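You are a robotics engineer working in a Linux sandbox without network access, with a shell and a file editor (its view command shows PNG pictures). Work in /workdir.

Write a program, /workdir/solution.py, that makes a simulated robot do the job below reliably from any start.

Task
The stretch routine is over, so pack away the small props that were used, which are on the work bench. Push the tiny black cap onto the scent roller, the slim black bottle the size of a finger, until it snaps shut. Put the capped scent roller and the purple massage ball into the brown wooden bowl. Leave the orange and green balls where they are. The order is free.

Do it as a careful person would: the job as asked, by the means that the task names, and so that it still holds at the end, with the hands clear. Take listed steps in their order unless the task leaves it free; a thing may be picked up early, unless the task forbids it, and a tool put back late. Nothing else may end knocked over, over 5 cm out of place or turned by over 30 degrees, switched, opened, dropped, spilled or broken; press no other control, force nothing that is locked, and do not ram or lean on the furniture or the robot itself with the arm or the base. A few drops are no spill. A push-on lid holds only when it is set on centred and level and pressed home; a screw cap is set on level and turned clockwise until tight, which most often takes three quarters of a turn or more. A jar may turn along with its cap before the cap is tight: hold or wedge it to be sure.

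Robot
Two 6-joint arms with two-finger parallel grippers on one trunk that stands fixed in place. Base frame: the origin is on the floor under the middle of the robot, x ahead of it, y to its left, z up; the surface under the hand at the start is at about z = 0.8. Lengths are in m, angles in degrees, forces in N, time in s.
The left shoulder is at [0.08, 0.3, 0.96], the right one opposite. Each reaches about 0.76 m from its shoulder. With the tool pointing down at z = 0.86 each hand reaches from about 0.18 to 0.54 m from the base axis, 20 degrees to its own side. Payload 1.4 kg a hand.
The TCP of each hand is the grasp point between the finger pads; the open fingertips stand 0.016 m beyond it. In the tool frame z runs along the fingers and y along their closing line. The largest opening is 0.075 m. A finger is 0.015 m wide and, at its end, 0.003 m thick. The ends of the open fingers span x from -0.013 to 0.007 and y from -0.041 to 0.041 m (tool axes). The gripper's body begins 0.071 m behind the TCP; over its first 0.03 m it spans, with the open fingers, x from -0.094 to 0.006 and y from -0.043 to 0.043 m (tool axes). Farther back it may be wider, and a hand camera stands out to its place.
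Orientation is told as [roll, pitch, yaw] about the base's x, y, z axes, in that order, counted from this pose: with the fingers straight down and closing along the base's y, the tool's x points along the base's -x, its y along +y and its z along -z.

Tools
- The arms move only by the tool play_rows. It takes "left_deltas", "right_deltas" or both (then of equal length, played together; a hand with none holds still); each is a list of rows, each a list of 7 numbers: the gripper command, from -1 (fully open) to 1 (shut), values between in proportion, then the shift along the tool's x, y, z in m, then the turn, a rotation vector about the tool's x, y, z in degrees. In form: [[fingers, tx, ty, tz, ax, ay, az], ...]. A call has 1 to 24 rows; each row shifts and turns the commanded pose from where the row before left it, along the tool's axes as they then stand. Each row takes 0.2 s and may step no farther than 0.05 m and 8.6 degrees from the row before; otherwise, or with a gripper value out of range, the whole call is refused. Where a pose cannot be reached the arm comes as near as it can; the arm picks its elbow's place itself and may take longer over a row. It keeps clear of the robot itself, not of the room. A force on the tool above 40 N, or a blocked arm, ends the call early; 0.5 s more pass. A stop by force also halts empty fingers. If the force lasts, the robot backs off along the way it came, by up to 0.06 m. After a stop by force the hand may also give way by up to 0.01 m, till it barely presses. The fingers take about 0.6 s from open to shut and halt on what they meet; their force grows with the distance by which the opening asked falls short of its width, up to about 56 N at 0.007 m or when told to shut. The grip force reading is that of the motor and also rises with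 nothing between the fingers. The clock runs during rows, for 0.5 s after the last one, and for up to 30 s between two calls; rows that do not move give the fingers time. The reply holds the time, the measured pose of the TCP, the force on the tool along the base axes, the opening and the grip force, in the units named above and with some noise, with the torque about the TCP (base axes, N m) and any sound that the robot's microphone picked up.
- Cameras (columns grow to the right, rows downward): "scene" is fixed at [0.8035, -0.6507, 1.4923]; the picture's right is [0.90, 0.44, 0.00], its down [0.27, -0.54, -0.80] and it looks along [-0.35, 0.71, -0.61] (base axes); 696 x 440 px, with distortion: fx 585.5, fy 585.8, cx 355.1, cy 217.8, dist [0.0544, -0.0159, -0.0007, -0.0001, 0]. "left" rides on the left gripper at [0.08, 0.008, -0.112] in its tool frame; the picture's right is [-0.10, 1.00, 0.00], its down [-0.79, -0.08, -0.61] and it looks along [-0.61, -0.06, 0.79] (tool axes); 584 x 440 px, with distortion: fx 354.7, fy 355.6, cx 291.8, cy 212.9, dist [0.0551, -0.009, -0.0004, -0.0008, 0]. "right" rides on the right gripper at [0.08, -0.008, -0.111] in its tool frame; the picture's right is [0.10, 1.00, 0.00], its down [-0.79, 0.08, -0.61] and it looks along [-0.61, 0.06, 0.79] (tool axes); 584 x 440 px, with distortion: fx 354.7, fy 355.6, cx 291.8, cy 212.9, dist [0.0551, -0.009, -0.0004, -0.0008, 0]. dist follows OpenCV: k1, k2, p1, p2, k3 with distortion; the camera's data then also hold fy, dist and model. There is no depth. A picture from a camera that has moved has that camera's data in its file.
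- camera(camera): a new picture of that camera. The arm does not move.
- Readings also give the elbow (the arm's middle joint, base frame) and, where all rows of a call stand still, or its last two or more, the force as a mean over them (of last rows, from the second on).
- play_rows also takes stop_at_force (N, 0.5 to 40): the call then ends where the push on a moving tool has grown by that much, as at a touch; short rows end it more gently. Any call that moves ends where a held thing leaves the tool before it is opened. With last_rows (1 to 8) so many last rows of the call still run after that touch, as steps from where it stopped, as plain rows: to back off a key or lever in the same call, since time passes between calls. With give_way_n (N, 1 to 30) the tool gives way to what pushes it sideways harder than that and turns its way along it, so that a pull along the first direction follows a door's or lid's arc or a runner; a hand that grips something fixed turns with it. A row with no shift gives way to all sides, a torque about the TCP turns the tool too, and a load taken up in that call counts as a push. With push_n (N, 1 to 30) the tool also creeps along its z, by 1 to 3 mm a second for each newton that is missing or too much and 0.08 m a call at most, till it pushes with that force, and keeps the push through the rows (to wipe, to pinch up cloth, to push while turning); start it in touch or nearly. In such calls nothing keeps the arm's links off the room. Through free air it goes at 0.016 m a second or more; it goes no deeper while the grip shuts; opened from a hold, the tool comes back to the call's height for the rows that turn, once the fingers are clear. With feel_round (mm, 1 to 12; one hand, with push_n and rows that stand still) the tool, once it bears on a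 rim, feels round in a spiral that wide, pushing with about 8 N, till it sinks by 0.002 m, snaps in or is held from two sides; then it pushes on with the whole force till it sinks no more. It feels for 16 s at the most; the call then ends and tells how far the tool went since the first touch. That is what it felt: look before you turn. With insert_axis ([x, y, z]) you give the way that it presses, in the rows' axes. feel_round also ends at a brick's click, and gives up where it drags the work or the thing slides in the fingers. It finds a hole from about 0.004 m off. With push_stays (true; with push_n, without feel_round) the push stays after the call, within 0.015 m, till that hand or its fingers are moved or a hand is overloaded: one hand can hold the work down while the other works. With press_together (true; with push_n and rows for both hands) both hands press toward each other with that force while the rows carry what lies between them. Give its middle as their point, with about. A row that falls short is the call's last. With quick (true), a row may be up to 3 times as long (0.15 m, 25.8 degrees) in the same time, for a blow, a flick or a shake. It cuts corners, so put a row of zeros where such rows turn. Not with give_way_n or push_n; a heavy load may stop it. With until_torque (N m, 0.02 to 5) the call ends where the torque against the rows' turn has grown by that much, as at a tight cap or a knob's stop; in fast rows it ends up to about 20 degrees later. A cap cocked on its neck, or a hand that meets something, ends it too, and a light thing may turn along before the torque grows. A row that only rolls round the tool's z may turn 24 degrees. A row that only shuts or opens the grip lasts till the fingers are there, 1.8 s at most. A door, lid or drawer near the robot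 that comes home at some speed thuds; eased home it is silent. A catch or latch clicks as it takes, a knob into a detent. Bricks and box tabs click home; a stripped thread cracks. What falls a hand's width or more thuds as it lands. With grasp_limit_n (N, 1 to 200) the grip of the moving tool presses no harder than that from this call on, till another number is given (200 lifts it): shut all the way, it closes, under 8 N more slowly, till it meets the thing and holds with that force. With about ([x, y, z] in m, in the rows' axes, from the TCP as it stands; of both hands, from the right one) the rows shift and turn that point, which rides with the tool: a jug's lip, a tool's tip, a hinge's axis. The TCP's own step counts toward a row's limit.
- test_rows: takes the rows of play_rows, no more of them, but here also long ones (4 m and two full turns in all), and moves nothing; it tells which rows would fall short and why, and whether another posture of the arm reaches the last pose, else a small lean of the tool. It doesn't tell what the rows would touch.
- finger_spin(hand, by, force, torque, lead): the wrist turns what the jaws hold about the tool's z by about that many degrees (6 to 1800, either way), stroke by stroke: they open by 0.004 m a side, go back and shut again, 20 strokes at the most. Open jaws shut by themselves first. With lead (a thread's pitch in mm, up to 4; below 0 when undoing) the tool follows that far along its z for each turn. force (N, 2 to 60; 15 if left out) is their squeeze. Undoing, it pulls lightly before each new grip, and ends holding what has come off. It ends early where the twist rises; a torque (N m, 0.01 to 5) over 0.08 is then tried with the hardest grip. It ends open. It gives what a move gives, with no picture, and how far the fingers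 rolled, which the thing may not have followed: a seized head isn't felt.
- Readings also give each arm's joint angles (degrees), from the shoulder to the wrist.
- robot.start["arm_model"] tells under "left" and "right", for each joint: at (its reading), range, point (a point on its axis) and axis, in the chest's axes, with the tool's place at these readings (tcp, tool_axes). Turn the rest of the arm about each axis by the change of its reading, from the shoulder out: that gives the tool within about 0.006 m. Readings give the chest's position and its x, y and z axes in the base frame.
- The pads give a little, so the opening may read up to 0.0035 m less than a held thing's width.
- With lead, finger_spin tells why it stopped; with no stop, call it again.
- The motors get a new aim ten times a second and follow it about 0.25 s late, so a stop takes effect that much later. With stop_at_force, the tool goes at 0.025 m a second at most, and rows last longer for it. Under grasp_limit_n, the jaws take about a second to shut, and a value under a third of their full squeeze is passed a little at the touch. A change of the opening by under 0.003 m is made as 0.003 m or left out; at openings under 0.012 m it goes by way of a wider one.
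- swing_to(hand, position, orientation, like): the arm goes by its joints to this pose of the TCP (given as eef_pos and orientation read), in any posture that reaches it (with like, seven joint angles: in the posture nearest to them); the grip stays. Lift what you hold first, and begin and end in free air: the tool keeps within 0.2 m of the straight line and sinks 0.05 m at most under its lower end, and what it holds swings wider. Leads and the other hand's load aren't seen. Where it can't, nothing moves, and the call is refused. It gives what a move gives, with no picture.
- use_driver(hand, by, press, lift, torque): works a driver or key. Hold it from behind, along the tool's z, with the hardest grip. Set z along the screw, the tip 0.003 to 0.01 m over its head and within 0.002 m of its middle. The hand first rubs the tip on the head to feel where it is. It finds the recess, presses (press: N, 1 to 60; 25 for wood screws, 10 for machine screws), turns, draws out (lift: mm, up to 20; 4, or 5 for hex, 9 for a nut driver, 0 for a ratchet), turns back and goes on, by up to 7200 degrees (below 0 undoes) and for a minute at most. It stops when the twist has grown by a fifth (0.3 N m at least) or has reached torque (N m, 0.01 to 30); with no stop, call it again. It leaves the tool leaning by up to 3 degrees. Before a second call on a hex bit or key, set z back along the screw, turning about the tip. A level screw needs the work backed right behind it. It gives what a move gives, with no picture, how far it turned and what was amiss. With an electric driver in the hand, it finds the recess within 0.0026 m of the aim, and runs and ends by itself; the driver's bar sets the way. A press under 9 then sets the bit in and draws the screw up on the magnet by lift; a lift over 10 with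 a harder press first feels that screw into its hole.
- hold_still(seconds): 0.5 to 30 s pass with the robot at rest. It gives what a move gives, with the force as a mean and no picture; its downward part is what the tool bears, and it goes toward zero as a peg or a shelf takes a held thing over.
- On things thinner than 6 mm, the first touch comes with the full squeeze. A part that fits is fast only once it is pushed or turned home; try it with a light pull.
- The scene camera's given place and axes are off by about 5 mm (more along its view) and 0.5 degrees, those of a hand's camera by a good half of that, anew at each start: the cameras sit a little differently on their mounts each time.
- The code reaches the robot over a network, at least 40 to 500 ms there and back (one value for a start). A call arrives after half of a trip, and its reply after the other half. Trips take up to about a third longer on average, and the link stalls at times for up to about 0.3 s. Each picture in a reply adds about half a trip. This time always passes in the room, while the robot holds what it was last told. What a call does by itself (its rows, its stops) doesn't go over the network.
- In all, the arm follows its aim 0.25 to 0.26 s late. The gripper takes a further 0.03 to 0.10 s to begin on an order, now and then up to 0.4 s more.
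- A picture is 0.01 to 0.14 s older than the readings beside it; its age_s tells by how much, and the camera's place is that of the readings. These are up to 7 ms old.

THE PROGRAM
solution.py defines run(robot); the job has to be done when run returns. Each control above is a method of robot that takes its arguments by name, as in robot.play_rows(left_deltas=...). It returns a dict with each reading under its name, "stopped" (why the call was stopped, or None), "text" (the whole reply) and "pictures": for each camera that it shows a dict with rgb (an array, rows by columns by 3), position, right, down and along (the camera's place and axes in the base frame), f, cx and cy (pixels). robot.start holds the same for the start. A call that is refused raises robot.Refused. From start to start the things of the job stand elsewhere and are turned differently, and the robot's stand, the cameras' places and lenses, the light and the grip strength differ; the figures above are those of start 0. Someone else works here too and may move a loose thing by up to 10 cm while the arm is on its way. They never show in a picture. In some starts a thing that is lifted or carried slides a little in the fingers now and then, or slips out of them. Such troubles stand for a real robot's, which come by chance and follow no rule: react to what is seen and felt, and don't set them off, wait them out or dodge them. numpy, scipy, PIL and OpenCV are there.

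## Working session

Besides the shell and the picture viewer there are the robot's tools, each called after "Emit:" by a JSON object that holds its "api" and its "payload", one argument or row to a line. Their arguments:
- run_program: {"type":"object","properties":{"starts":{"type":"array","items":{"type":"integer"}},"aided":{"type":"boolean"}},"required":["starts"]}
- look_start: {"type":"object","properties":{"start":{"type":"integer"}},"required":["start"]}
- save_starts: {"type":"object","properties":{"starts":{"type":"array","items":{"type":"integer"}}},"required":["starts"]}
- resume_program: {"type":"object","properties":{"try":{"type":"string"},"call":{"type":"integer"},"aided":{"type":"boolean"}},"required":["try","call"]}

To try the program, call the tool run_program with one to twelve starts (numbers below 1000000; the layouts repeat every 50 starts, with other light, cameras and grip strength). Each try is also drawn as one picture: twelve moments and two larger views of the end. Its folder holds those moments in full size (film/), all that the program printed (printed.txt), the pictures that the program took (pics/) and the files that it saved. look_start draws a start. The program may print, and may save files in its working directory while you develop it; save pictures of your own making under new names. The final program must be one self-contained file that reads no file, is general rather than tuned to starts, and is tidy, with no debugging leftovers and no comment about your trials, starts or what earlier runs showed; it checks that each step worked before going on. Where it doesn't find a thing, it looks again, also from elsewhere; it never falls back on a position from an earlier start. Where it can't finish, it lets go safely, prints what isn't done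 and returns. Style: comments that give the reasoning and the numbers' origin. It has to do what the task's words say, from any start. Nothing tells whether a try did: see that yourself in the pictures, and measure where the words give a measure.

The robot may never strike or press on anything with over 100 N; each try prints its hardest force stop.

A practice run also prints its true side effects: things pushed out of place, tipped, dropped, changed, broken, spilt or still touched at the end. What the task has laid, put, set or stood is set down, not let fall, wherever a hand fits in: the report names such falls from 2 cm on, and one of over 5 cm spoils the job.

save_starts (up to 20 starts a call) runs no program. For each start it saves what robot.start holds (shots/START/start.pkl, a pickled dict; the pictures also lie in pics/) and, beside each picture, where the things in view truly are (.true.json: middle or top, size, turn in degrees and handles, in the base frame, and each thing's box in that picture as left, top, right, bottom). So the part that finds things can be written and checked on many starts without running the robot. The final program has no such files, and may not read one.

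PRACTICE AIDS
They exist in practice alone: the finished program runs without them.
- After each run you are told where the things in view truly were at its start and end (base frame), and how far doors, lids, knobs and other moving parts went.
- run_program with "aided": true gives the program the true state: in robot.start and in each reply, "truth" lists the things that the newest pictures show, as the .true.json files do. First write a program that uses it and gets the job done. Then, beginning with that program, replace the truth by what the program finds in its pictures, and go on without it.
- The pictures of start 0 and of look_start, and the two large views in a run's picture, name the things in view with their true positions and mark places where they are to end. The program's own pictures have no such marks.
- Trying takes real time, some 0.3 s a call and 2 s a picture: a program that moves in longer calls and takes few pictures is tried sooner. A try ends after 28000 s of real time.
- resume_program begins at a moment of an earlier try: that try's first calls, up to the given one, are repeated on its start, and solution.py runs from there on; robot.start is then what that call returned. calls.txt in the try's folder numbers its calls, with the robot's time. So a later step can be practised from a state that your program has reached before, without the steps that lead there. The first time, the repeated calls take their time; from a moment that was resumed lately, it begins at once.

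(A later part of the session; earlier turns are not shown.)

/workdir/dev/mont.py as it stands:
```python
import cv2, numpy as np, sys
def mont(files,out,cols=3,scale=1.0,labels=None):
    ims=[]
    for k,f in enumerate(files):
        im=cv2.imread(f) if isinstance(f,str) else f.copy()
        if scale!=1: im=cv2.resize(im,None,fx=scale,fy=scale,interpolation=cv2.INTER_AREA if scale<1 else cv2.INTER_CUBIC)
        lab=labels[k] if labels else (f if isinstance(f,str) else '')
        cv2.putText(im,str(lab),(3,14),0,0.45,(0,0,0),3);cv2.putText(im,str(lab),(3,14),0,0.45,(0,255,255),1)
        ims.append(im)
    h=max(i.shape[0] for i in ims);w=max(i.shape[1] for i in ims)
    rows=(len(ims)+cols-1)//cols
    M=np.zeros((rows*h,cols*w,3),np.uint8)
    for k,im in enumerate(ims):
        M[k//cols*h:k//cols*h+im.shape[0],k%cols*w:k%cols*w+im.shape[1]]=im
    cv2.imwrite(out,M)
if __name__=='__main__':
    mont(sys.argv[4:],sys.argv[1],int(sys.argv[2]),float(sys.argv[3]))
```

```bash
cd /workdir/runs/003_start0; ls . pics film; cut -c1-900 printed.txt | head -120 | grep -v '^left_\|^right_'; head -5 calls.txt
```

```text
.:
calls.txt
film
film.png
log.pkl
pics
printed.txt
solution.py

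film:
00_0s.png
01_5s.png
02_10s.png
03_10s.png
04_16s.png
05_21s.png
06_26s.png
07_32s.png
08_37s.png
09_37s.png
10_43s.png
11_46s.png

pics:
000_left.json
000_left.png
000_right.json
000_right.png
000_scene.json
000_scene.png
059_right.json
059_right.png
064_right.json
064_right.png
066_right.json
066_right.png
068_right.json
068_right.png
070_right.json
070_right.png
/workdir/runs/003_start0 ['Refused', 'start']
start 0.0 [0.396, -0.2974, 0.8843] [0.4, 0.2, 0.6] [-0.2, 0.7, 0.3] [0.3, 26.8, 0.0, 93.4, 60.0, 89.6, -0.3] 0.075 0.0 None ['scene', 'right', 'left']
up 1.6 [0.3943, -0.2968, 0.9284] [0.5, 1.2, 0.7] [-0.1, -0.2, -2.2] [0.4, 25.3, 0.0, 85.4, 70.4, 89.6, -0.3] 0.075 0.0 None []
clock: 1.6
right joints allow a turn about the tool's z of: [120.0, -120.0]
chest position: [0.0, -0.0001, 0.9601]
chest axes: [[1.0, 0.0, 0.0], [0.0, 1.0, 0.0], [0.0, 0.0, 1.0]]
dict_keys(['stopped', 'text', 'clock', 'left_eef_pos', 'left_orientation', 'left_contact_force', 'left_moment', 'left_finger_gap', 'left_finger_force', 'left_joint angles', 'left_elbow', 'right_eef_pos', 'right_orientation', 'right_contact_force', 'right_moment', 'right_finger_gap', 'right_finger_force', 'right_joint angles', 'right_elbow', "right joints allow a turn about the tool's z of", 'chest position', 'chest axes', 'truth', 'pictures'])
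zero 2.5 [0.3948, -0.2968, 0.9287] [0.5, 1.1, 0.7] [-0.2, -0.8, -1.9] [0.4, 25.3, 0.0, 85.3, 70.4, 89.6, -0.3] 0.075 0.0 None []
zero 3.6 [0.3951, -0.2969, 0.9288] [0.5, 1.1, 0.7] [-0.8, -0.2, -2.4] [0.4, 25.3, 0.0, 85.3, 70.4, 89.6, -0.3] 0.075 0.0 None []
ax1 1 4.3 [0.3949, -0.2974, 0.9295] [0.5, 0.9, 0.7] [2.4, 0.0, -0.7] [0.3, 25.2, 0.0, 85.3, 70.3, 89.6, -0.4] 0.075 0.0 None []
ax1 1 5.1 [0.3952, -0.2971, 0.931] [0.4, 0.6, 0.6] [3.7, -0.3, 0.9] [0.3, 24.9, 0.0, 85.4, 70.3, 89.6, -0.4] 0.075 0.1 None []
ax1 1 5.8 [0.3942, -0.2973, 0.9318] [0.4, 0.5, 0.6] [6.2, 0.2, 1.2] [0.3, 24.6, 0.0, 85.6, 70.3, 89.6, -0.3] 0.075 0.1 None []
ax1 1 6.6 [0.3942, -0.2974, 0.9317] [0.4, 0.6, 0.6] [3.5, 0.7, 0.4] [0.3, 24.6, 0.0, 85.6, 70.3, 89.6, -0.4] 0.075 0.1 None []
ax1 1 7.3 [0.3916, -0.2974, 0.9313] [0.4, 0.7, 0.6] [4.9, 0.4, 0.5] [0.3, 24.2, 0.0, 86.3, 70.2, 89.6, -0.4] 0.075 0.1 None []
ax1 1 8.1 [0.3915, -0.2974, 0.9313] [0.4, 0.7, 0.6] [5.1, -0.6, 0.8] [0.3, 24.2, 0.0, 86.3, 70.3, 89.6, -0.4] 0.075 0.1 None []
ax1 1 8.9 [0.3894, -0.297, 0.9313] [0.5, 0.8, 0.7] [4.5, 0.2, 0.1] [0.3, 23.8, 0.0, 87.0, 70.1, 89.6, -0.3] 0.075 0.1 None []
ax1 1 9.6 [0.3887, -0.2973, 0.9317] [0.5, 0.8, 0.7] [4.4, 0.0, 0.6] [0.3, 23.6, 0.0, 87.1, 70.1, 89.6, -0.4] 0.075 0.0 None []
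ax1 -1 10.4 [0.3887, -0.2973, 0.9317] [0.5, 0.8, 0.6] [-0.9, 0.0, -1.5] [0.3, 23.6, 0.0, 87.1, 70.1, 89.6, -0.4] 0.075 0.0 None []
ax1 -1 11.2 [0.3888, -0.2973, 0.9317] [0.5, 0.8, 0.6] [0.6, 0.9, -0.8] [0.3, 23.6, 0.0, 87.1, 70.1, 89.6, -0.4] 0.075 0.0 None []
ax1 -1 11.9 [0.3891, -0.2972, 0.932] [0.5, 0.8, 0.7] [-2.5, 0.3, -1.4] [0.3, 23.7, 0.0, 87.0, 70.1, 89.6, -0.4] 0.075 0.2 None []
ax1 -1 12.7 [0.3908, -0.2974, 0.9331] [0.4, 0.5, 0.6] [-3.5, -0.2, -1.6] [0.3, 23.7, 0.0, 86.7, 70.1, 89.6, -0.4] 0.075 0.1 None []
ax1 -1 13.4 [0.3908, -0.2974, 0.9332] [0.4, 0.4, 0.6] [-2.8, 0.3, -2.1] [0.3, 23.7, 0.0, 86.7, 70.1, 89.6, -0.4] 0.075 0.1 None []
ax1 -1 14.2 [0.3931, -0.2974, 0.9348] [0.4, 0.0, 0.6] [-3.3, 0.3, -1.5] [0.3, 23.7, 0.0, 86.1, 70.2, 89.6, -0.4] 0.075 0.0 None []
ax1 -1 15.0 [0.3938, -0.2977, 0.9348] [0.4, -0.1, 0.6] [-4.5, 0.5, -1.0] [0.2, 23.8, 0.0, 85.9, 70.2, 89.6, -0.4] 0.075 0.1 None []
ax1 -1 15.7 [0.3949, -0.2978, 0.9357] [0.4, -0.1, 0.6] [-4.1, 0.6, -1.0] [0.2, 24.0, 0.0, 85.5, 70.4, 89.6, -0.4] 0.075 0.1 None []
ax2 1 16.5 [0.3949, -0.2969, 0.9357] [0.4, -0.2, 0.7] [-2.3, -0.5, -0.9] [0.4, 24.0, 0.0, 85.5, 70.4, 89.6, -0.3] 0.075 0.0 None []
ax2 1 17.2 [0.3949, -0.2964, 0.9357] [0.4, -0.1, 0.8] [-3.8, -0.7, -1.7] [0.5, 24.0, 0.0, 85.4, 70.4, 89.6, -0.3] 0.075 0.0 None []
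ax2 1 18.0 [0.395, -0.2959, 0.9358] [0.5, -0.2, 0.8] [-2.8, -1.8, 0.0] [0.5, 24.0, 0.0, 85.5, 70.4, 89.5, -0.3] 0.075 0.1 None []
ax2 1 18.8 [0.3949, -0.2948, 0.936] [0.5, -0.1, 0.8] [-4.9, -1.4, -1.0] [0.7, 24.0, 0.0, 85.3, 70.5, 89.5, -0.1] 0.075 0.0 None []
ax2 1 19.5 [0.3949, -0.2948, 0.936] [0.5, -0.1, 0.8] [-3.3, -0.9, -1.5] [0.7, 24.0, 0.0, 85.3, 70.5, 89.5, -0.1] 0.075 0.2 None []
ax2 1 20.3 [0.3949, -0.2932, 0.9357] [0.5, 0.0, 0.8] [-2.4, -0.7, 0.0] [0.9, 24.1, 0.0, 85.3, 70.5, 89.5, 0.1] 0.075 0.1 None []
ax2 1 21.1 [0.395, -0.2927, 0.9359] [0.5, 0.0, 0.7] [-4.2, -1.8, -1.7] [1.0, 24.1, 0.0, 85.3, 70.6, 89.5, 0.2] 0.075 0.0 None []
ax2 1 21.8 [0.3949, -0.2917, 0.9358] [0.5, 0.0, 0.8] [-3.4, -0.8, -1.3] [1.2, 24.1, 0.0, 85.3, 70.6, 89.5, 0.4] 0.075 0.1 None []
ax2 -1 22.6 [0.3949, -0.2917, 0.9358] [0.5, 0.0, 0.8] [-3.7, -0.1, -1.8] [1.2, 24.1, 0.0, 85.3, 70.6, 89.5, 0.4] 0.075 0.0 None []
ax2 -1 23.3 [0.395, -0.2919, 0.9358] [0.5, 0.0, 0.7] [-4.0, -0.3, -0.1] [1.1, 24.1, 0.0, 85.3, 70.6, 89.5, 0.4] 0.075 0.0 None []
ax2 -1 24.1 [0.395, -0.2925, 0.9357] [0.5, 0.0, 0.6] [-3.4, -0.5, -0.3] [1.0, 24.1, 0.0, 85.3, 70.6, 89.5, 0.4] 0.075 0.0 None []
ax2 -1 24.9 [0.395, -0.2929, 0.9357] [0.5, 0.0, 0.6] [-2.5, 0.4, -1.3] [0.9, 24.1, 0.0, 85.3, 70.6, 89.5, 0.4] 0.075 0.1 None []
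ax2 -1 25.6 [0.3952, -0.2935, 0.9359] [0.5, 0.0, 0.5] [-3.4, 1.1, -1.9] [0.9, 24.2, 0.0, 85.2, 70.6, 89.5, 0.3] 0.075 0.1 None []
ax2 -1 26.4 [0.3953, -0.2938, 0.9359] [0.5, -0.1, 0.5] [-3.2, 1.0, -1.0] [0.8, 24.2, 0.0, 85.2, 70.5, 89.5, 0.3] 0.075 0.0 None []
ax2 -1 27.1 [0.3953, -0.2952, 0.9355] [0.5, 0.0, 0.5] [-3.0, 0.7, -0.7] [0.6, 24.2, 0.0, 85.2, 70.6, 89.5, 0.1] 0.075 0.0 None []
ax2 -1 27.9 [0.3952, -0.2954, 0.9356] [0.4, 0.0, 0.5] [-3.8, 1.2, -1.3] [0.6, 24.2, 0.0, 85.2, 70.6, 89.6, 0.1] 0.075 0.1 None []
ax3 1 28.7 [0.3952, -0.2964, 0.9353] [0.4, 0.0, 0.5] [-2.7, 1.1, -1.3] [0.4, 24.2, 0.0, 85.2, 70.6, 89.6, 0.0] 0.075 0.1 None []
ax3 1 29.4 [0.3956, -0.2962, 0.9352] [0.4, -0.1, 0.5] [-0.1, 0.6, 1.1] [0.4, 24.2, 0.0, 85.2, 70.4, 89.6, 0.0] 0.075 0.0 None []
ax3 1 30.2 [0.3959, -0.2963, 0.9344] [0.4, -0.2, 0.5] [-1.7, 1.0, 1.3] [0.4, 24.2, 0.0, 85.4, 70.2, 89.6, -0.1] 0.075 0.0 None []
ax3 1 30.9 [0.3961, -0.2961, 0.9341] [0.4, -0.2, 0.5] [-0.9, 0.1, 0.4] [0.4, 24.3, 0.0, 85.4, 70.2, 89.6, -0.1] 0.075 0.0 None []
ax3 1 31.7 [0.3973, -0.2961, 0.9336] [0.4, -0.4, 0.5] [0.6, 0.7, 1.9] [0.4, 24.3, 0.0, 85.4, 69.8, 89.6, -0.1] 0.075 0.0 None []
ax3 1 32.5 [0.397, -0.2966, 0.9326] [0.4, -0.4, 0.5] [0.0, 1.3, 0.9] [0.4, 24.3, 0.0, 85.6, 69.7, 89.6, -0.1] 0.075 0.1 None []
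ax3 1 33.2 [0.3973, -0.2959, 0.9317] [0.4, -0.4, 0.6] [3.8, 0.1, 2.1] [0.5, 24.4, 0.0, 85.8, 69.4, 89.6, -0.1] 0.075 0.1 None []
ax3 1 34.0 [0.3963, -0.2965, 0.929] [0.4, -0.2, 0.5] [0.3, 0.6, 2.6] [0.4, 24.4, 0.0, 86.4, 69.0, 89.6, -0.2] 0.075 0.1 None []
ax3 -1 34.7 [0.3962, -0.2965, 0.9291] [0.4, -0.2, 0.5] [-1.2, 0.1, 0.9] [0.4, 24.4, 0.0, 86.3, 69.1, 89.6, -0.2] 0.075 0.0 None []
ax3 -1 35.5 [0.3959, -0.2966, 0.9292] [0.4, -0.1, 0.5] [2.2, 0.4, 1.0] [0.4, 24.4, 0.0, 86.3, 69.1, 89.6, -0.2] 0.075 0.1 None []
ax3 -1 36.2 [0.3953, -0.2967, 0.9296] [0.4, 0.0, 0.5] [-2.4, -0.2, -0.6] [0.4, 24.4, 0.0, 86.3, 69.3, 89.6, -0.2] 0.075 0.0 None []
ax3 -1 37.0 [0.3949, -0.2968, 0.9302] [0.4, 0.2, 0.5] [-2.7, -0.4, -1.4] [0.4, 24.4, 0.0, 86.2, 69.5, 89.6, -0.1] 0.075 0.0 None []
ax3 -1 37.8 [0.3949, -0.2969, 0.9302] [0.4, 0.1, 0.5] [-3.1, 0.7, -0.9] [0.4, 24.4, 0.0, 86.2, 69.5, 89.6, -0.2] 0.075 0.1 None []
ax3 -1 38.6 [0.3954, -0.2962, 0.9315] [0.4, 0.1, 0.5] [-4.1, 0.8, -1.7] [0.4, 24.4, 0.0, 85.9, 69.8, 89.6, -0.1] 0.075 0.1 None []
ax3 -1 39.3 [0.3948, -0.2966, 0.9317] [0.4, 0.2, 0.5] [-3.6, 0.3, -1.2] [0.4, 24.4, 0.0, 85.9, 69.9, 89.6, -0.2] 0.075 0.1 None []
ax3 -1 40.1 [0.3953, -0.2966, 0.9331] [0.4, 0.1, 0.5] [-3.6, 1.0, -0.6] [0.4, 24.4, 0.0, 85.5, 70.2, 89.6, -0.1] 0.075 0.0 None []
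29.24083185195923
dict_keys(['stopped', 'text', 'taken', 'truth', 'pictures']) taken
{'stopped': None, 'text': 'right hand would fall short: row 1 (row 1: joint 4 at its end (1 is at the shoulder); short by 0.206 m and 0.0 degrees; no clear posture reaches the last pose from here)', 'right hand would fall short': 'row 1 (row 1: joint 4 at its end (1 is at the shoulder); short by 0.206 m and 0.0 degrees; no clear posture reaches the last pose from here)', 'truth': [{'name': 'scent roller', 'centre': [0.55, -0.236, 0.824], 'size': [0.014, 0.014, 0.048], 'yaw': 177.0, 'tilt': 0, 'foot_top_z': [0.8, 0.848]}, {'name': 'massage ball', 'centre': [0.339, 0.073, 0.831], 'size': [0.063, 0.063, 0.063], 'yaw': -151.0, 'tilt': 0, 'foot_top_z': [0.8, 0.863]}, {'name': 'ball bowl', 'centre': [0.621, 0.145, 0.828], 'size': [0.184, 0.179, 0.057], 'yaw': 44.0, 'tilt': 0, 'foot_top_z': [0.8, 0.857]}, {'name': 'add key', 'centre': [0.581, -0.305, 0.859], 'moves': 'slides', 'axis': [0.0, 0.0
hold 41.8 [0.3953, -0.2966, 0.9331] [0.4, 0.1, 0.6] [-2.9, 0.4, -1.7] [0.4, 24.4, 0.0, 85.5, 70.2, 89.6, -0.2] 0.075 0.0 None []
clock: 41.8
chest position: [0.0, -0.0001, 0.9601]
chest axes: [[1.0, 0.0, 0.0], [0.0, 1.0, 0.0], [0.0, 0.0, 1.0]]
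grip 42.8 [0.3957, -0.2965, 0.9338] [0.4, 0.0, 0.5] [-1.9, 0.3, -1.7] [0.4, 24.4, 0.0, 85.4, 70.3, 89.6, -0.1] 0.0381 0.0 None []
grip 43.8 [0.3958, -0.2966, 0.9338] [0.4, 0.0, 0.5] [-1.0, -0.3, -0.5] [0.4, 24.4, 0.0, 85.4, 70.2, 89.6, -0.1] 0.0189 0.0 None []
grip 44.9 [0.3958, -0.2966, 0.9338] [0.4, 0.0, 0.5] [-0.9, 0.4, -1.2] [0.4, 24.4, 0.0, 85.4, 70.2, 89.6, -0.1] 0.0 43.7 None []
grip 46.1 [0.3958, -0.2967, 0.9338] [0.4, 0.0, 0.5] [-1.0, 0.1, -0.8] [0.3, 24.4, 0.0, 85.4, 70.2, 89.6, -0.1] 0.0744 0.0 None []
1 1.6 s play_rows
2 2.5 s play_rows
3 3.6 s play_rows
4 4.3 s play_rows
5 5.1 s play_rows
```

```bash
cd /workdir; cat > dev/base0.py <<'E'
import numpy as np, cv2, pickle, time
from scipy.spatial.transform import Rotation as Rot
DOWN=np.diag([-1.,1.,-1.])
def rotv(v): return cv2.Rodrigues(np.asarray(v,float))[0]
def logr(R): return Rot.from_matrix(R).as_rotvec()
def rpy(o): return Rot.from_euler('xyz',o,degrees=True).as_matrix()@DOWN
def att(yaw,pitch,roll=0.):
    return Rot.from_euler('ZY',[yaw,-pitch],degrees=True).as_matrix()@DOWN@rotv([0,0,np.radians(roll)])
class Kin:
    def __init__(s,m,chest):
        k=[0,1,3,4,5,6]
        s.q0=np.radians(np.array(m['at'])[k]); s.rng=np.radians(np.array(m['range'])[k])
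        s.pt=np.array(m['point'])[k]+chest; a=np.array(m['axis'])[k]; s.ax=a/np.linalg.norm(a,axis=1)[:,None]
        s.p0=np.array(m['tcp'])+chest; s.R0=Rot.from_matrix(np.array(m['tool_axes']).T).as_matrix()
    def fk(s,q):
        R=np.eye(3);t=np.zeros(3);A=[];P=[]
        for i in range(6):
            A.append(R@s.ax[i]);P.append(R@s.pt[i]+t)
            Q=rotv(s.ax[i]*(q[i]-s.q0[i])); t=t+R@(s.pt[i]-Q@s.pt[i]); R=R@Q
        p=R@s.p0+t; A=np.array(A);P=np.array(P)
        return p,R@s.R0,np.vstack([np.cross(A,p-P).T,A.T]),P
    def ik(s,p,R,q=None):
        q=(s.q0 if q is None else q).copy()
        for it in range(60):
            pp,RR,J,_=s.fk(q); e=np.r_[p-pp,0.2*logr(R@RR.T)]; J=J*np.array([1,1,1,.2,.2,.2])[:,None]
            if np.linalg.norm(e)<2e-5: break
            d=np.linalg.solve(J.T@J+1e-5*np.eye(6),J.T@e); d*=min(1,0.4/np.abs(d).max())
            q=np.clip(q+d,s.rng[:,0],s.rng[:,1])
        return q,np.linalg.norm(e)
class Arm:
    def __init__(s,bot,side):
        s.bot=bot;s.side=side; s.kin=Kin(bot.r['arm_model'][side],np.array(bot.r['chest position'])) if 'arm_model' in bot.r else None
        s.cp,s.cR=s.p,s.R; s.g=-1.
    @property
    def p(s): return np.array(s.bot.r[s.side+'_eef_pos'])
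    @property
    def R(s): return rpy(s.bot.r[s.side+'_orientation'])
    @property
    def q(s): return np.radians(np.array(s.bot.r[s.side+'_joint angles'])[[0,1,3,4,5,6]])
    @property
    def gap(s): return s.bot.r[s.side+'_finger_gap']
    @property
    def F(s): return np.array(s.bot.r[s.side+'_contact_force'])
    def path(s,poses,**k):
        rows=[];p,R=s.cp,s.cR
        for P,Q in poses:
            rows.append([float(s.g),*map(float,R.T@(P-p)),*map(float,np.degrees(logr(R.T@Q)))]);p,R=P,Q
        for i in range(0,len(rows),24):
            r=s.bot.call('play_rows',**{s.side+'_deltas':rows[i:i+24]},**k)
            if r['stopped']:
                s.cp,s.cR=s.p,s.R; return r
        s.cp,s.cR=p,R
        s.bot.log[-1]['cmd']=(s.cp,s.cR)
        return r
    def line(s,P,Q=None,v=0.03,w=7,**k):
        P=np.array(P,float); Q=s.cR if Q is None else Q
        a=logr(s.cR.T@Q); n=max(1,int(np.ceil(max(np.linalg.norm(P-s.cp)/v,np.degrees(np.linalg.norm(a))/w)-1e-6)))
        return s.path([(s.cp+(P-s.cp)*t,s.cR@rotv(a*t)) for t in np.arange(1,n+1)/n],**k)
    def grip(s,gap,**k):
        s.g=float(np.clip(1-2*gap/0.075,-1,1)); return s.path([(s.cp,s.cR)],**k)
class Bot:
    def __init__(s,robot):
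        s.robot=robot;s.r=robot.start;s.log=[dict(name='start',r={k:v for k,v in s.r.items() if k!='pictures'})];s.pics=[]
        s.truth=s.r.get('truth')
        s.L=Arm(s,'left');s.Rt=Arm(s,'right');s.f=open('log.txt','w')
        for c,p in s.r.get('pictures',{}).items(): s.pics.append(dict(p,cam=c,r=s.log[0]['r'],tag='start',truth=s.truth))
    def say(s,*a):
        print(*a,file=s.f);s.f.flush()
    def call(s,name,**k):
        r=getattr(s.robot,name)(**k);s.r=r;s.truth=r.get('truth');s.log.append(dict(name=name,k=k,r={a:v for a,v in r.items() if a!='pictures'}));return r
    def pic(s,c,tag=''):
        r=s.robot.camera(camera=c);s.truth=r.get('truth');p=dict(r['pictures'][c],cam=c,r=s.log[-1]['r'],tag=tag,truth=s.truth);s.pics.append(p);return p
    def T(s,n):
        l=[t for t in s.truth if t['name']==n]; return l[0] if l else None
    def save(s):
        pickle.dump(dict(log=s.log,pics=s.pics),open('log.pkl','wb'))
E
cat > /tmp/a.py <<'E'
import sys; sys.path.insert(0,'dev')
from base0 import *
s=pickle.load(open('shots/0/start.pkl','rb'))
K=Kin(s['arm_model']['right'],np.array(s['chest position']))
np.set_printoptions(precision=1,suppress=True)
for z in (0.83,0.87,0.92,1.0):
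  for pitch in (-20,-10,0,10,20,30,40,45,50,60,70):
    ok=[]
    for d in np.arange(0.15,0.8,0.005):
        q,e=K.ik(np.array([0.06+d,-0.3,z]),att(0,pitch))
        if e<1e-3: ok.append((d,np.degrees(q[2])))
    ok=np.array(ok)
    if len(ok): print(z,pitch,'%.3f %.3f'%(ok[0,0],ok[-1,0]),'elbow>=30: %.3f'%ok[ok[:,1]>=30][-1,0],ok[-1,1].round(0))
E
python3 /tmp/a.py; cd runs/003_start0;  python3 ../../dev/mont.py /tmp/m1.png 2 1.3 pics/06[468]_right.png film/11*
```

```text
0.83 -20 0.150 0.380 elbow>=30: 0.380 50.0
0.83 -10 0.150 0.435 elbow>=30: 0.435 32.0
0.83 0 0.150 0.480 elbow>=30: 0.475 18.0
0.83 10 0.150 0.520 elbow>=30: 0.515 23.0
0.83 20 0.150 0.565 elbow>=30: 0.555 16.0
0.83 30 0.150 0.605 elbow>=30: 0.600 27.0
0.83 40 0.160 0.650 elbow>=30: 0.645 18.0
0.83 45 0.205 0.670 elbow>=30: 0.660 17.0
0.83 50 0.240 0.685 elbow>=30: 0.680 28.0
0.83 60 0.290 0.720 elbow>=30: 0.715 23.0
0.83 70 0.315 0.745 elbow>=30: 0.740 24.0
0.87 -20 0.150 0.355 elbow>=30: 0.355 60.0
0.87 -10 0.150 0.415 elbow>=30: 0.415 43.0
0.87 0 0.150 0.465 elbow>=30: 0.460 29.0
0.87 10 0.150 0.510 elbow>=30: 0.505 21.0
0.87 20 0.150 0.555 elbow>=30: 0.545 14.0
0.87 30 0.150 0.600 elbow>=30: 0.590 11.0
0.87 40 0.150 0.640 elbow>=30: 0.635 24.0
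0.87 45 0.150 0.660 elbow>=30: 0.655 26.0
0.87 50 0.150 0.680 elbow>=30: 0.675 25.0
0.87 60 0.260 0.715 elbow>=30: 0.710 26.0
0.87 70 0.310 0.745 elbow>=30: 0.740 21.0
0.92 -20 0.150 0.310 elbow>=30: 0.310 74.0
0.92 -10 0.150 0.375 elbow>=30: 0.375 58.0
0.92 0 0.150 0.440 elbow>=30: 0.440 37.0
0.92 10 0.150 0.490 elbow>=30: 0.485 25.0
0.92 20 0.150 0.535 elbow>=30: 0.530 22.0
0.92 30 0.150 0.580 elbow>=30: 0.575 24.0
0.92 40 0.150 0.625 elbow>=30: 0.620 25.0
0.92 45 0.150 0.650 elbow>=30: 0.640 13.0
0.92 50 0.150 0.670 elbow>=30: 0.660 18.0
0.92 60 0.170 0.705 elbow>=30: 0.700 27.0
0.92 70 0.210 0.740 elbow>=30: 0.730 17.0
1.0 -10 0.150 0.230 elbow>=30: 0.230 92.0
1.0 0 0.150 0.355 elbow>=30: 0.355 62.0
1.0 10 0.150 0.435 elbow>=30: 0.435 38.0
1.0 20 0.150 0.495 elbow>=30: 0.485 12.0
1.0 30 0.150 0.540 elbow>=30: 0.535 23.0
1.0 40 0.150 0.590 elbow>=30: 0.585 21.0
1.0 45 0.150 0.615 elbow>=30: 0.605 18.0
1.0 50 0.150 0.640 elbow>=30: 0.630 11.0
1.0 60 0.150 0.680 elbow>=30: 0.675 25.0
1.0 70 0.170 0.720 elbow>=30: 0.710 18.0
```

View /tmp/m1.png

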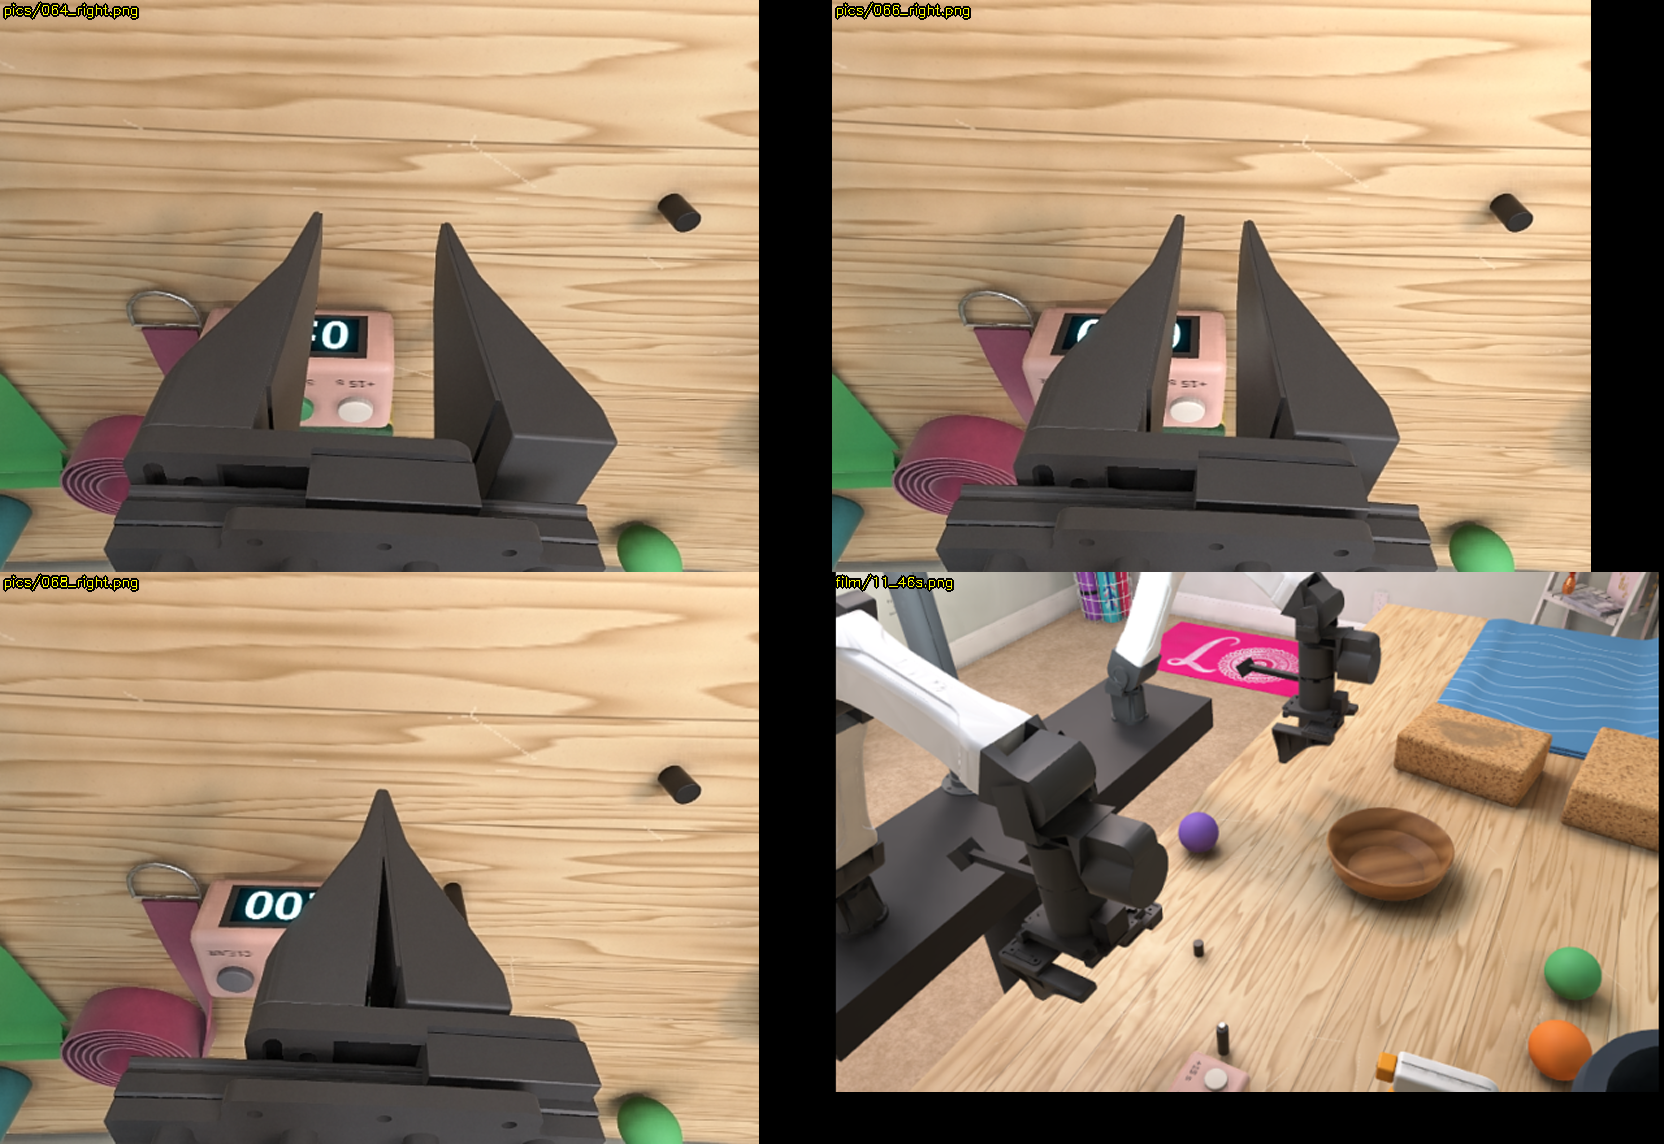

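```bash
cd /workdir; cat > dev/e2.py <<'E'
def run(robot):
    b=Bot(robot); rng=np.random.default_rng(1)
    try:
        for A,sg,n in ((b.Rt,-1,36),(b.L,1,12)):
            home=A.cp+[0,0,0.07]
            A.line(home); A.grip(0.03); b.pic(A.side)
            k=0; cur=np.array([0.4,0.3*sg,0.95])
            while k<n:
                P=np.array([rng.uniform(0.38,0.66),sg*rng.uniform(-0.03,0.28),rng.uniform(0.90,0.99)])
                if np.linalg.norm(P-cur)>0.16: continue
                yaw=np.degrees(np.arctan2(P[1]-0.3*sg,P[0]-0.06))+rng.uniform(-25,25)*(k%2)
                pitch=rng.uniform(-5,42)
                R=att(yaw,pitch); q,e=A.kin.ik(P,R)
                if e>1e-3 or q[2]<np.radians(30): continue
                cur=P;A.line(P,R); b.call('hold_still',seconds=0.5); b.pic(A.side); k+=1
                b.say(np.round(1000*(A.p-P),1),np.degrees(logr(A.R@R.T)).round(1),A.F,np.degrees(A.q-q).round(1),b.r['stopped'])
            A.line(home,att(0,0))
            b.pic('scene')
    finally: b.save()
E
cat dev/base0.py dev/e2.py > solution.py
```

```text
(no output)
```

Emit:
{"api": "run_program", "payload": {
  "starts": [7,8,14,17],
  "aided": true
}}

```text
start 7: the program ran to its end; ended at 155 s after 154 calls; force stops 0; side effects: none; picture: runs/004_start7/film.png
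truly, at the start (base frame, m): scent roller middle [0.529, -0.092, 0.824], turned 83.0 degrees; massage ball middle [0.519, -0.023, 0.831], turned 154.0 degrees; ball bowl middle [0.552, 0.164, 0.828], turned 15.0 degrees; roller cap middle [0.45, -0.22, 0.81], turned 0.0 degrees; add key middle [0.581, -0.405, 0.859], slid to -0.0 (shut 0.0, open 0.002); start key middle [0.581, -0.445, 0.859], slid to -0.0 (shut 0.0, open 0.002); hold timer middle [0.575, -0.445, 0.829], turned -90.0 degrees; clear key middle [0.581, -0.485, 0.859], slid to -0.0 (shut 0.0, open 0.002); yoga block middle [0.665, 0.385, 0.838], turned -9.0 degrees; strap ring middle [0.547, -0.545, 0.802], turned 0.0 degrees; sponge middle [0.675, -0.425, 0.816]; mat spray trigger middle [0.76, -0.419, 0.98], turned to -0.0 degrees (shut 0.0, open 20.0); mat spray middle [0.79, -0.415, 0.912], turned 8.0 degrees
truly, at the end (base frame, m): scent roller middle [0.529, -0.092, 0.824], turned 83.0 degrees; massage ball middle [0.519, -0.023, 0.831], turned 154.0 degrees; ball bowl middle [0.552, 0.164, 0.828], turned 15.0 degrees; roller cap middle [0.45, -0.22, 0.81], turned 0.0 degrees; add key middle [0.581, -0.405, 0.859], slid to -0.0 (shut 0.0, open 0.002); start key middle [0.581, -0.445, 0.859], slid to -0.0 (shut 0.0, open 0.002); hold timer middle [0.575, -0.445, 0.829], turned -90.0 degrees; clear key middle [0.581, -0.485, 0.859], slid to -0.0 (shut 0.0, open 0.002); yoga block middle [0.665, 0.385, 0.838], turned -9.0 degrees; strap ring middle [0.547, -0.545, 0.802], turned 0.0 degrees; sponge middle [0.675, -0.425, 0.816]; mat spray trigger middle [0.76, -0.419, 0.98], turned to -0.0 degrees (shut 0.0, open 20.0); mat spray middle [0.79, -0.415, 0.912], turned 8.0 degrees
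truly, parts that move: add key slides from 0 (shut) to 2 (open) mm: -0 at the start, -0 to -0 on the way, -0 at the end; start key slides from 0 (shut) to 2 (open) mm: -0 at the start, -0 to -0 on the way, -0 at the end; clear key slides from 0 (shut) to 2 (open) mm: -0 at the start, -0 to -0 on the way, -0 at the end; mat spray trigger turns from 0 (shut) to 20 (open) degrees: -0 at the start, -0 to -0 on the way, -0 at the end

start 8: the program ran to its end; ended at 148 s after 154 calls; force stops 0; side effects: none; picture: runs/004_start8/film.png
truly, at the start (base frame, m): scent roller middle [0.642, -0.093, 0.824], turned -98.0 degrees; massage ball middle [0.422, 0.04, 0.831], turned -12.0 degrees; ball bowl middle [0.659, 0.183, 0.828], turned -89.0 degrees; roller cap middle [0.45, -0.17, 0.81], turned 0.0 degrees; add key middle [0.581, -0.355, 0.859], slid to -0.0 (shut 0.0, open 0.002); start key middle [0.581, -0.395, 0.859], slid to -0.0 (shut 0.0, open 0.002); hold timer middle [0.575, -0.395, 0.829], turned -90.0 degrees; clear key middle [0.581, -0.435, 0.859], slid to -0.0 (shut 0.0, open 0.002); strap ring middle [0.547, -0.495, 0.802], turned 0.0 degrees; sponge middle [0.675, -0.375, 0.816]; yoga block middle [0.665, 0.435, 0.838], turned -9.0 degrees; mat spray trigger middle [0.76, -0.369, 0.98], turned to -0.0 degrees (shut 0.0, open 20.0); mat spray middle [0.79, -0.365, 0.912], turned 8.0 degrees; stretch strap middle [0.731, -0.549, 0.819], its own corners [[0.568, -0.515, 0.802], [0.761, -0.57, 0.801], [0.761, -0.57, 0.841], [0.568, -0.475, 0.802]], 21% lying open
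truly, at the end (base frame, m): scent roller middle [0.642, -0.093, 0.824], turned -98.0 degrees; massage ball middle [0.422, 0.04, 0.831], turned -12.0 degrees; ball bowl middle [0.659, 0.183, 0.828], turned -89.0 degrees; roller cap middle [0.45, -0.17, 0.81], turned 0.0 degrees; add key middle [0.581, -0.355, 0.859], slid to -0.0 (shut 0.0, open 0.002); start key middle [0.581, -0.395, 0.859], slid to -0.0 (shut 0.0, open 0.002); hold timer middle [0.575, -0.395, 0.829], turned -90.0 degrees; clear key middle [0.581, -0.435, 0.859], slid to -0.0 (shut 0.0, open 0.002); strap ring middle [0.547, -0.495, 0.802], turned 0.0 degrees; sponge middle [0.675, -0.375, 0.816]; yoga block middle [0.665, 0.435, 0.838], turned -9.0 degrees; mat spray trigger middle [0.76, -0.369, 0.98], turned to -0.0 degrees (shut 0.0, open 20.0); mat spray middle [0.79, -0.365, 0.912], turned 8.0 degrees; stretch strap middle [0.731, -0.549, 0.819], its own corners [[0.568, -0.515, 0.802], [0.761, -0.57, 0.801], [0.761, -0.57, 0.841], [0.568, -0.475, 0.802]], 21% lying open
truly, parts that move: add key slides from 0 (shut) to 2 (open) mm: -0 at the start, -0 to -0 on the way, -0 at the end; start key slides from 0 (shut) to 2 (open) mm: -0 at the start, -0 to -0 on the way, -0 at the end; clear key slides from 0 (shut) to 2 (open) mm: -0 at the start, -0 to -0 on the way, -0 at the end; mat spray trigger turns from 0 (shut) to 20 (open) degrees: -0 at the start, -0 to -0 on the way, -0 at the end

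start 14: the program ran to its end; ended at 158 s after 154 calls; force stops 0; side effects: none; picture: runs/004_start14/film.png
truly, at the start (base frame, m): scent roller middle [0.579, -0.116, 0.824], turned 50.0 degrees; massage ball middle [0.573, 0.018, 0.831], turned 84.0 degrees; ball bowl middle [0.614, 0.225, 0.828], turned -5.0 degrees; roller cap middle [0.45, -0.17, 0.81], turned 0.0 degrees; add key middle [0.581, -0.355, 0.859], slid to -0.0 (shut 0.0, open 0.002); start key middle [0.581, -0.395, 0.859], slid to -0.0 (shut 0.0, open 0.002); hold timer middle [0.575, -0.395, 0.829], turned -90.0 degrees; clear key middle [0.581, -0.435, 0.859], slid to -0.0 (shut 0.0, open 0.002); strap ring middle [0.547, -0.495, 0.802], turned 0.0 degrees; sponge middle [0.675, -0.375, 0.816]; yoga block middle [0.665, 0.435, 0.838], turned -9.0 degrees; mat spray trigger middle [0.76, -0.369, 0.98], turned to -0.0 degrees (shut 0.0, open 20.0); mat spray middle [0.79, -0.365, 0.912], turned 8.0 degrees; stretch strap middle [0.731, -0.549, 0.819], its own corners [[0.568, -0.515, 0.802], [0.761, -0.57, 0.801], [0.761, -0.57, 0.841], [0.568, -0.475, 0.802]], 21% lying open
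truly, at the end (base frame, m): scent roller middle [0.579, -0.116, 0.824], turned 50.0 degrees; massage ball middle [0.573, 0.018, 0.831], turned 84.0 degrees; ball bowl middle [0.614, 0.225, 0.828], turned -5.0 degrees; roller cap middle [0.45, -0.17, 0.81], turned 0.0 degrees; add key middle [0.581, -0.355, 0.859], slid to -0.0 (shut 0.0, open 0.002); start key middle [0.581, -0.395, 0.859], slid to -0.0 (shut 0.0, open 0.002); hold timer middle [0.575, -0.395, 0.829], turned -90.0 degrees; clear key middle [0.581, -0.435, 0.859], slid to -0.0 (shut 0.0, open 0.002); strap ring middle [0.547, -0.495, 0.802], turned 0.0 degrees; sponge middle [0.675, -0.375, 0.816]; yoga block middle [0.665, 0.435, 0.838], turned -9.0 degrees; mat spray trigger middle [0.76, -0.369, 0.98], turned to -0.0 degrees (shut 0.0, open 20.0); mat spray middle [0.79, -0.365, 0.912], turned 8.0 degrees; stretch strap middle [0.731, -0.549, 0.819], its own corners [[0.568, -0.515, 0.802], [0.761, -0.57, 0.801], [0.761, -0.57, 0.841], [0.568, -0.475, 0.802]], 21% lying open
truly, parts that move: add key slides from 0 (shut) to 2 (open) mm: -0 at the start, -0 to -0 on the way, -0 at the end; start key slides from 0 (shut) to 2 (open) mm: -0 at the start, -0 to -0 on the way, -0 at the end; clear key slides from 0 (shut) to 2 (open) mm: -0 at the start, -0 to -0 on the way, -0 at the end; mat spray trigger turns from 0 (shut) to 20 (open) degrees: -0 at the start, -0 to -0 on the way, -0 at the end

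start 17: the program ran to its end; ended at 184 s after 154 calls; force stops 0; side effects: none; picture: runs/004_start17/film.png
truly, at the start (base frame, m): scent roller middle [0.585, -0.198, 0.824], turned -88.0 degrees; massage ball middle [0.486, -0.058, 0.831], turned 7.0 degrees; ball bowl middle [0.626, 0.151, 0.828], turned 143.0 degrees; roller cap middle [0.45, -0.17, 0.81], turned 0.0 degrees; hold timer middle [0.575, -0.395, 0.829], turned -90.0 degrees; clear key middle [0.581, -0.435, 0.859], slid to -0.0 (shut 0.0, open 0.002); strap ring middle [0.547, -0.495, 0.802], turned 0.0 degrees; yoga block middle [0.665, 0.435, 0.838], turned -9.0 degrees; stretch strap middle [0.731, -0.549, 0.819], its own corners [[0.568, -0.515, 0.802], [0.761, -0.57, 0.801], [0.761, -0.57, 0.841], [0.568, -0.475, 0.802]], 21% lying open
truly, at the end (base frame, m): scent roller middle [0.585, -0.198, 0.824], turned -88.0 degrees; massage ball middle [0.486, -0.058, 0.831], turned 7.0 degrees; ball bowl middle [0.626, 0.151, 0.828], turned 143.0 degrees; roller cap middle [0.45, -0.17, 0.81], turned 0.0 degrees; add key middle [0.581, -0.355, 0.859], slid to -0.0 (shut 0.0, open 0.002); start key middle [0.581, -0.395, 0.859], slid to -0.0 (shut 0.0, open 0.002); hold timer middle [0.575, -0.395, 0.829], turned -90.0 degrees; clear key middle [0.581, -0.435, 0.859], slid to -0.0 (shut 0.0, open 0.002); strap ring middle [0.547, -0.495, 0.802], turned 0.0 degrees; sponge middle [0.675, -0.375, 0.816]; yoga block middle [0.665, 0.435, 0.838], turned -9.0 degrees; mat spray middle [0.79, -0.365, 0.912], turned 8.0 degrees; stretch strap middle [0.731, -0.549, 0.819], its own corners [[0.568, -0.515, 0.802], [0.761, -0.57, 0.801], [0.761, -0.57, 0.841],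 [0.568, -0.475, 0.802]], 21% lying open
truly, parts that move: clear key slides from 0 (shut) to 2 (open) mm: -0 at the start, -0 to -0 on the way, -0 at the end; start key slides from 0 (shut) to 2 (open) mm: -0 at the start, -0 to -0 on the way, -0 at the end; add key slides from 0 (shut) to 2 (open) mm: -0 at the start, -0 to -0 on the way, -0 at the end; mat spray trigger turns from 0 (shut) to 20 (open) degrees: -0 at the start, -0 to -0 on the way, -0 at the end
```

```bash
cd /workdir/runs/004_start8; df -h /workdir | tail -1; head -14 log.txt; python3 ../../dev/mont.py /tmp/m1.png 4 0.7 $(ls pics/*right.png | sed -n 3,14p)
```

```text
/dev/vda        252G  1.8G   80G   3% /
[ 0.4 -0.8  4. ] [-0.1 -0.5 -0.1] [-3.1 -0.8 -1. ] [-0.1 -0.4 -0.3  0.2  0.2 -0. ] None
[ 0.6 -1.7 -5.7] [-0.4  0.8 -0.5] [5.4 2.4 1.7] [-0.1  1.  -0.6  0.4  0.3  0.2] None
[ 0.9  2.3 -2.1] [0.1 0.5 0.3] [3.6 1.4 0. ] [ 0.2  0.7 -0.5  0.2 -0.2 -0. ] None
[0.5 0.5 5.2] [ 0.1 -0.8  0.2] [-8.4 -1.3 -2. ] [-0.  -0.7  0.3 -0.3 -0.1 -0.3] None
[-0.3 -0.1 -6. ] [-0.3  0.7 -0.5] [6.5 0.5 0.4] [ 0.1  0.7 -0.1  0.2  0.6  0.3] None
[ 1.  -2.8 -4.1] [-0.4  0.7 -0.7] [ 3.   0.1 -0.8] [-0.3  0.8 -0.4  0.4  0.4  0.2] None
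[-0.1  1.6  4.9] [-0.1 -0.8  0.7] [-7.9  0.1 -1.9] [ 0.1 -0.9  0.6 -0.5 -0.1 -0.5] None
[ 0.1 -0.8 -4.1] [-0.   1.   0.1] [3.9 0.9 0.8] [-0.2  0.8 -0.5  0.5 -0.5 -0.3] None
[-3.7 -3.   1.1] [-0.3 -0.  -0.7] [-4.4 -1.2 -0.4] [-0.1 -0.9  0.9  0.   0.5  0.3] None
[-0.4 -0.8  2.2] [ 0.4 -0.3  0.2] [-4.8 -2.9 -0.6] [-0.1 -0.7  0.7 -0.4 -0.3 -0.2] None
[ 0.   1.3 -0.7] [-0.3  0.3 -0.3] [3.3 1.9 2.3] [ 0.2  0.5 -0.6  0.5  0.4  0.4] None
[ 0.3 -2.7  1.7] [-0.  -0.5 -0.9] [-5.1 -3.3 -1.4] [-0.3 -0.8  0.9 -0.6  0.3  0.4] None
[0.3 2.2 6.8] [ 0.4 -0.7  0.6] [-0.3  0.6  1.5] [ 0.1 -0.6 -0.3  0.3 -0.2 -0.3] None
[-0.1 -0.4 -4.5] [-0.4  0.6 -0.6] [4.  0.  0.5] [ 0.1  0.5  0.  -0.1  0.6  0.5] None
```

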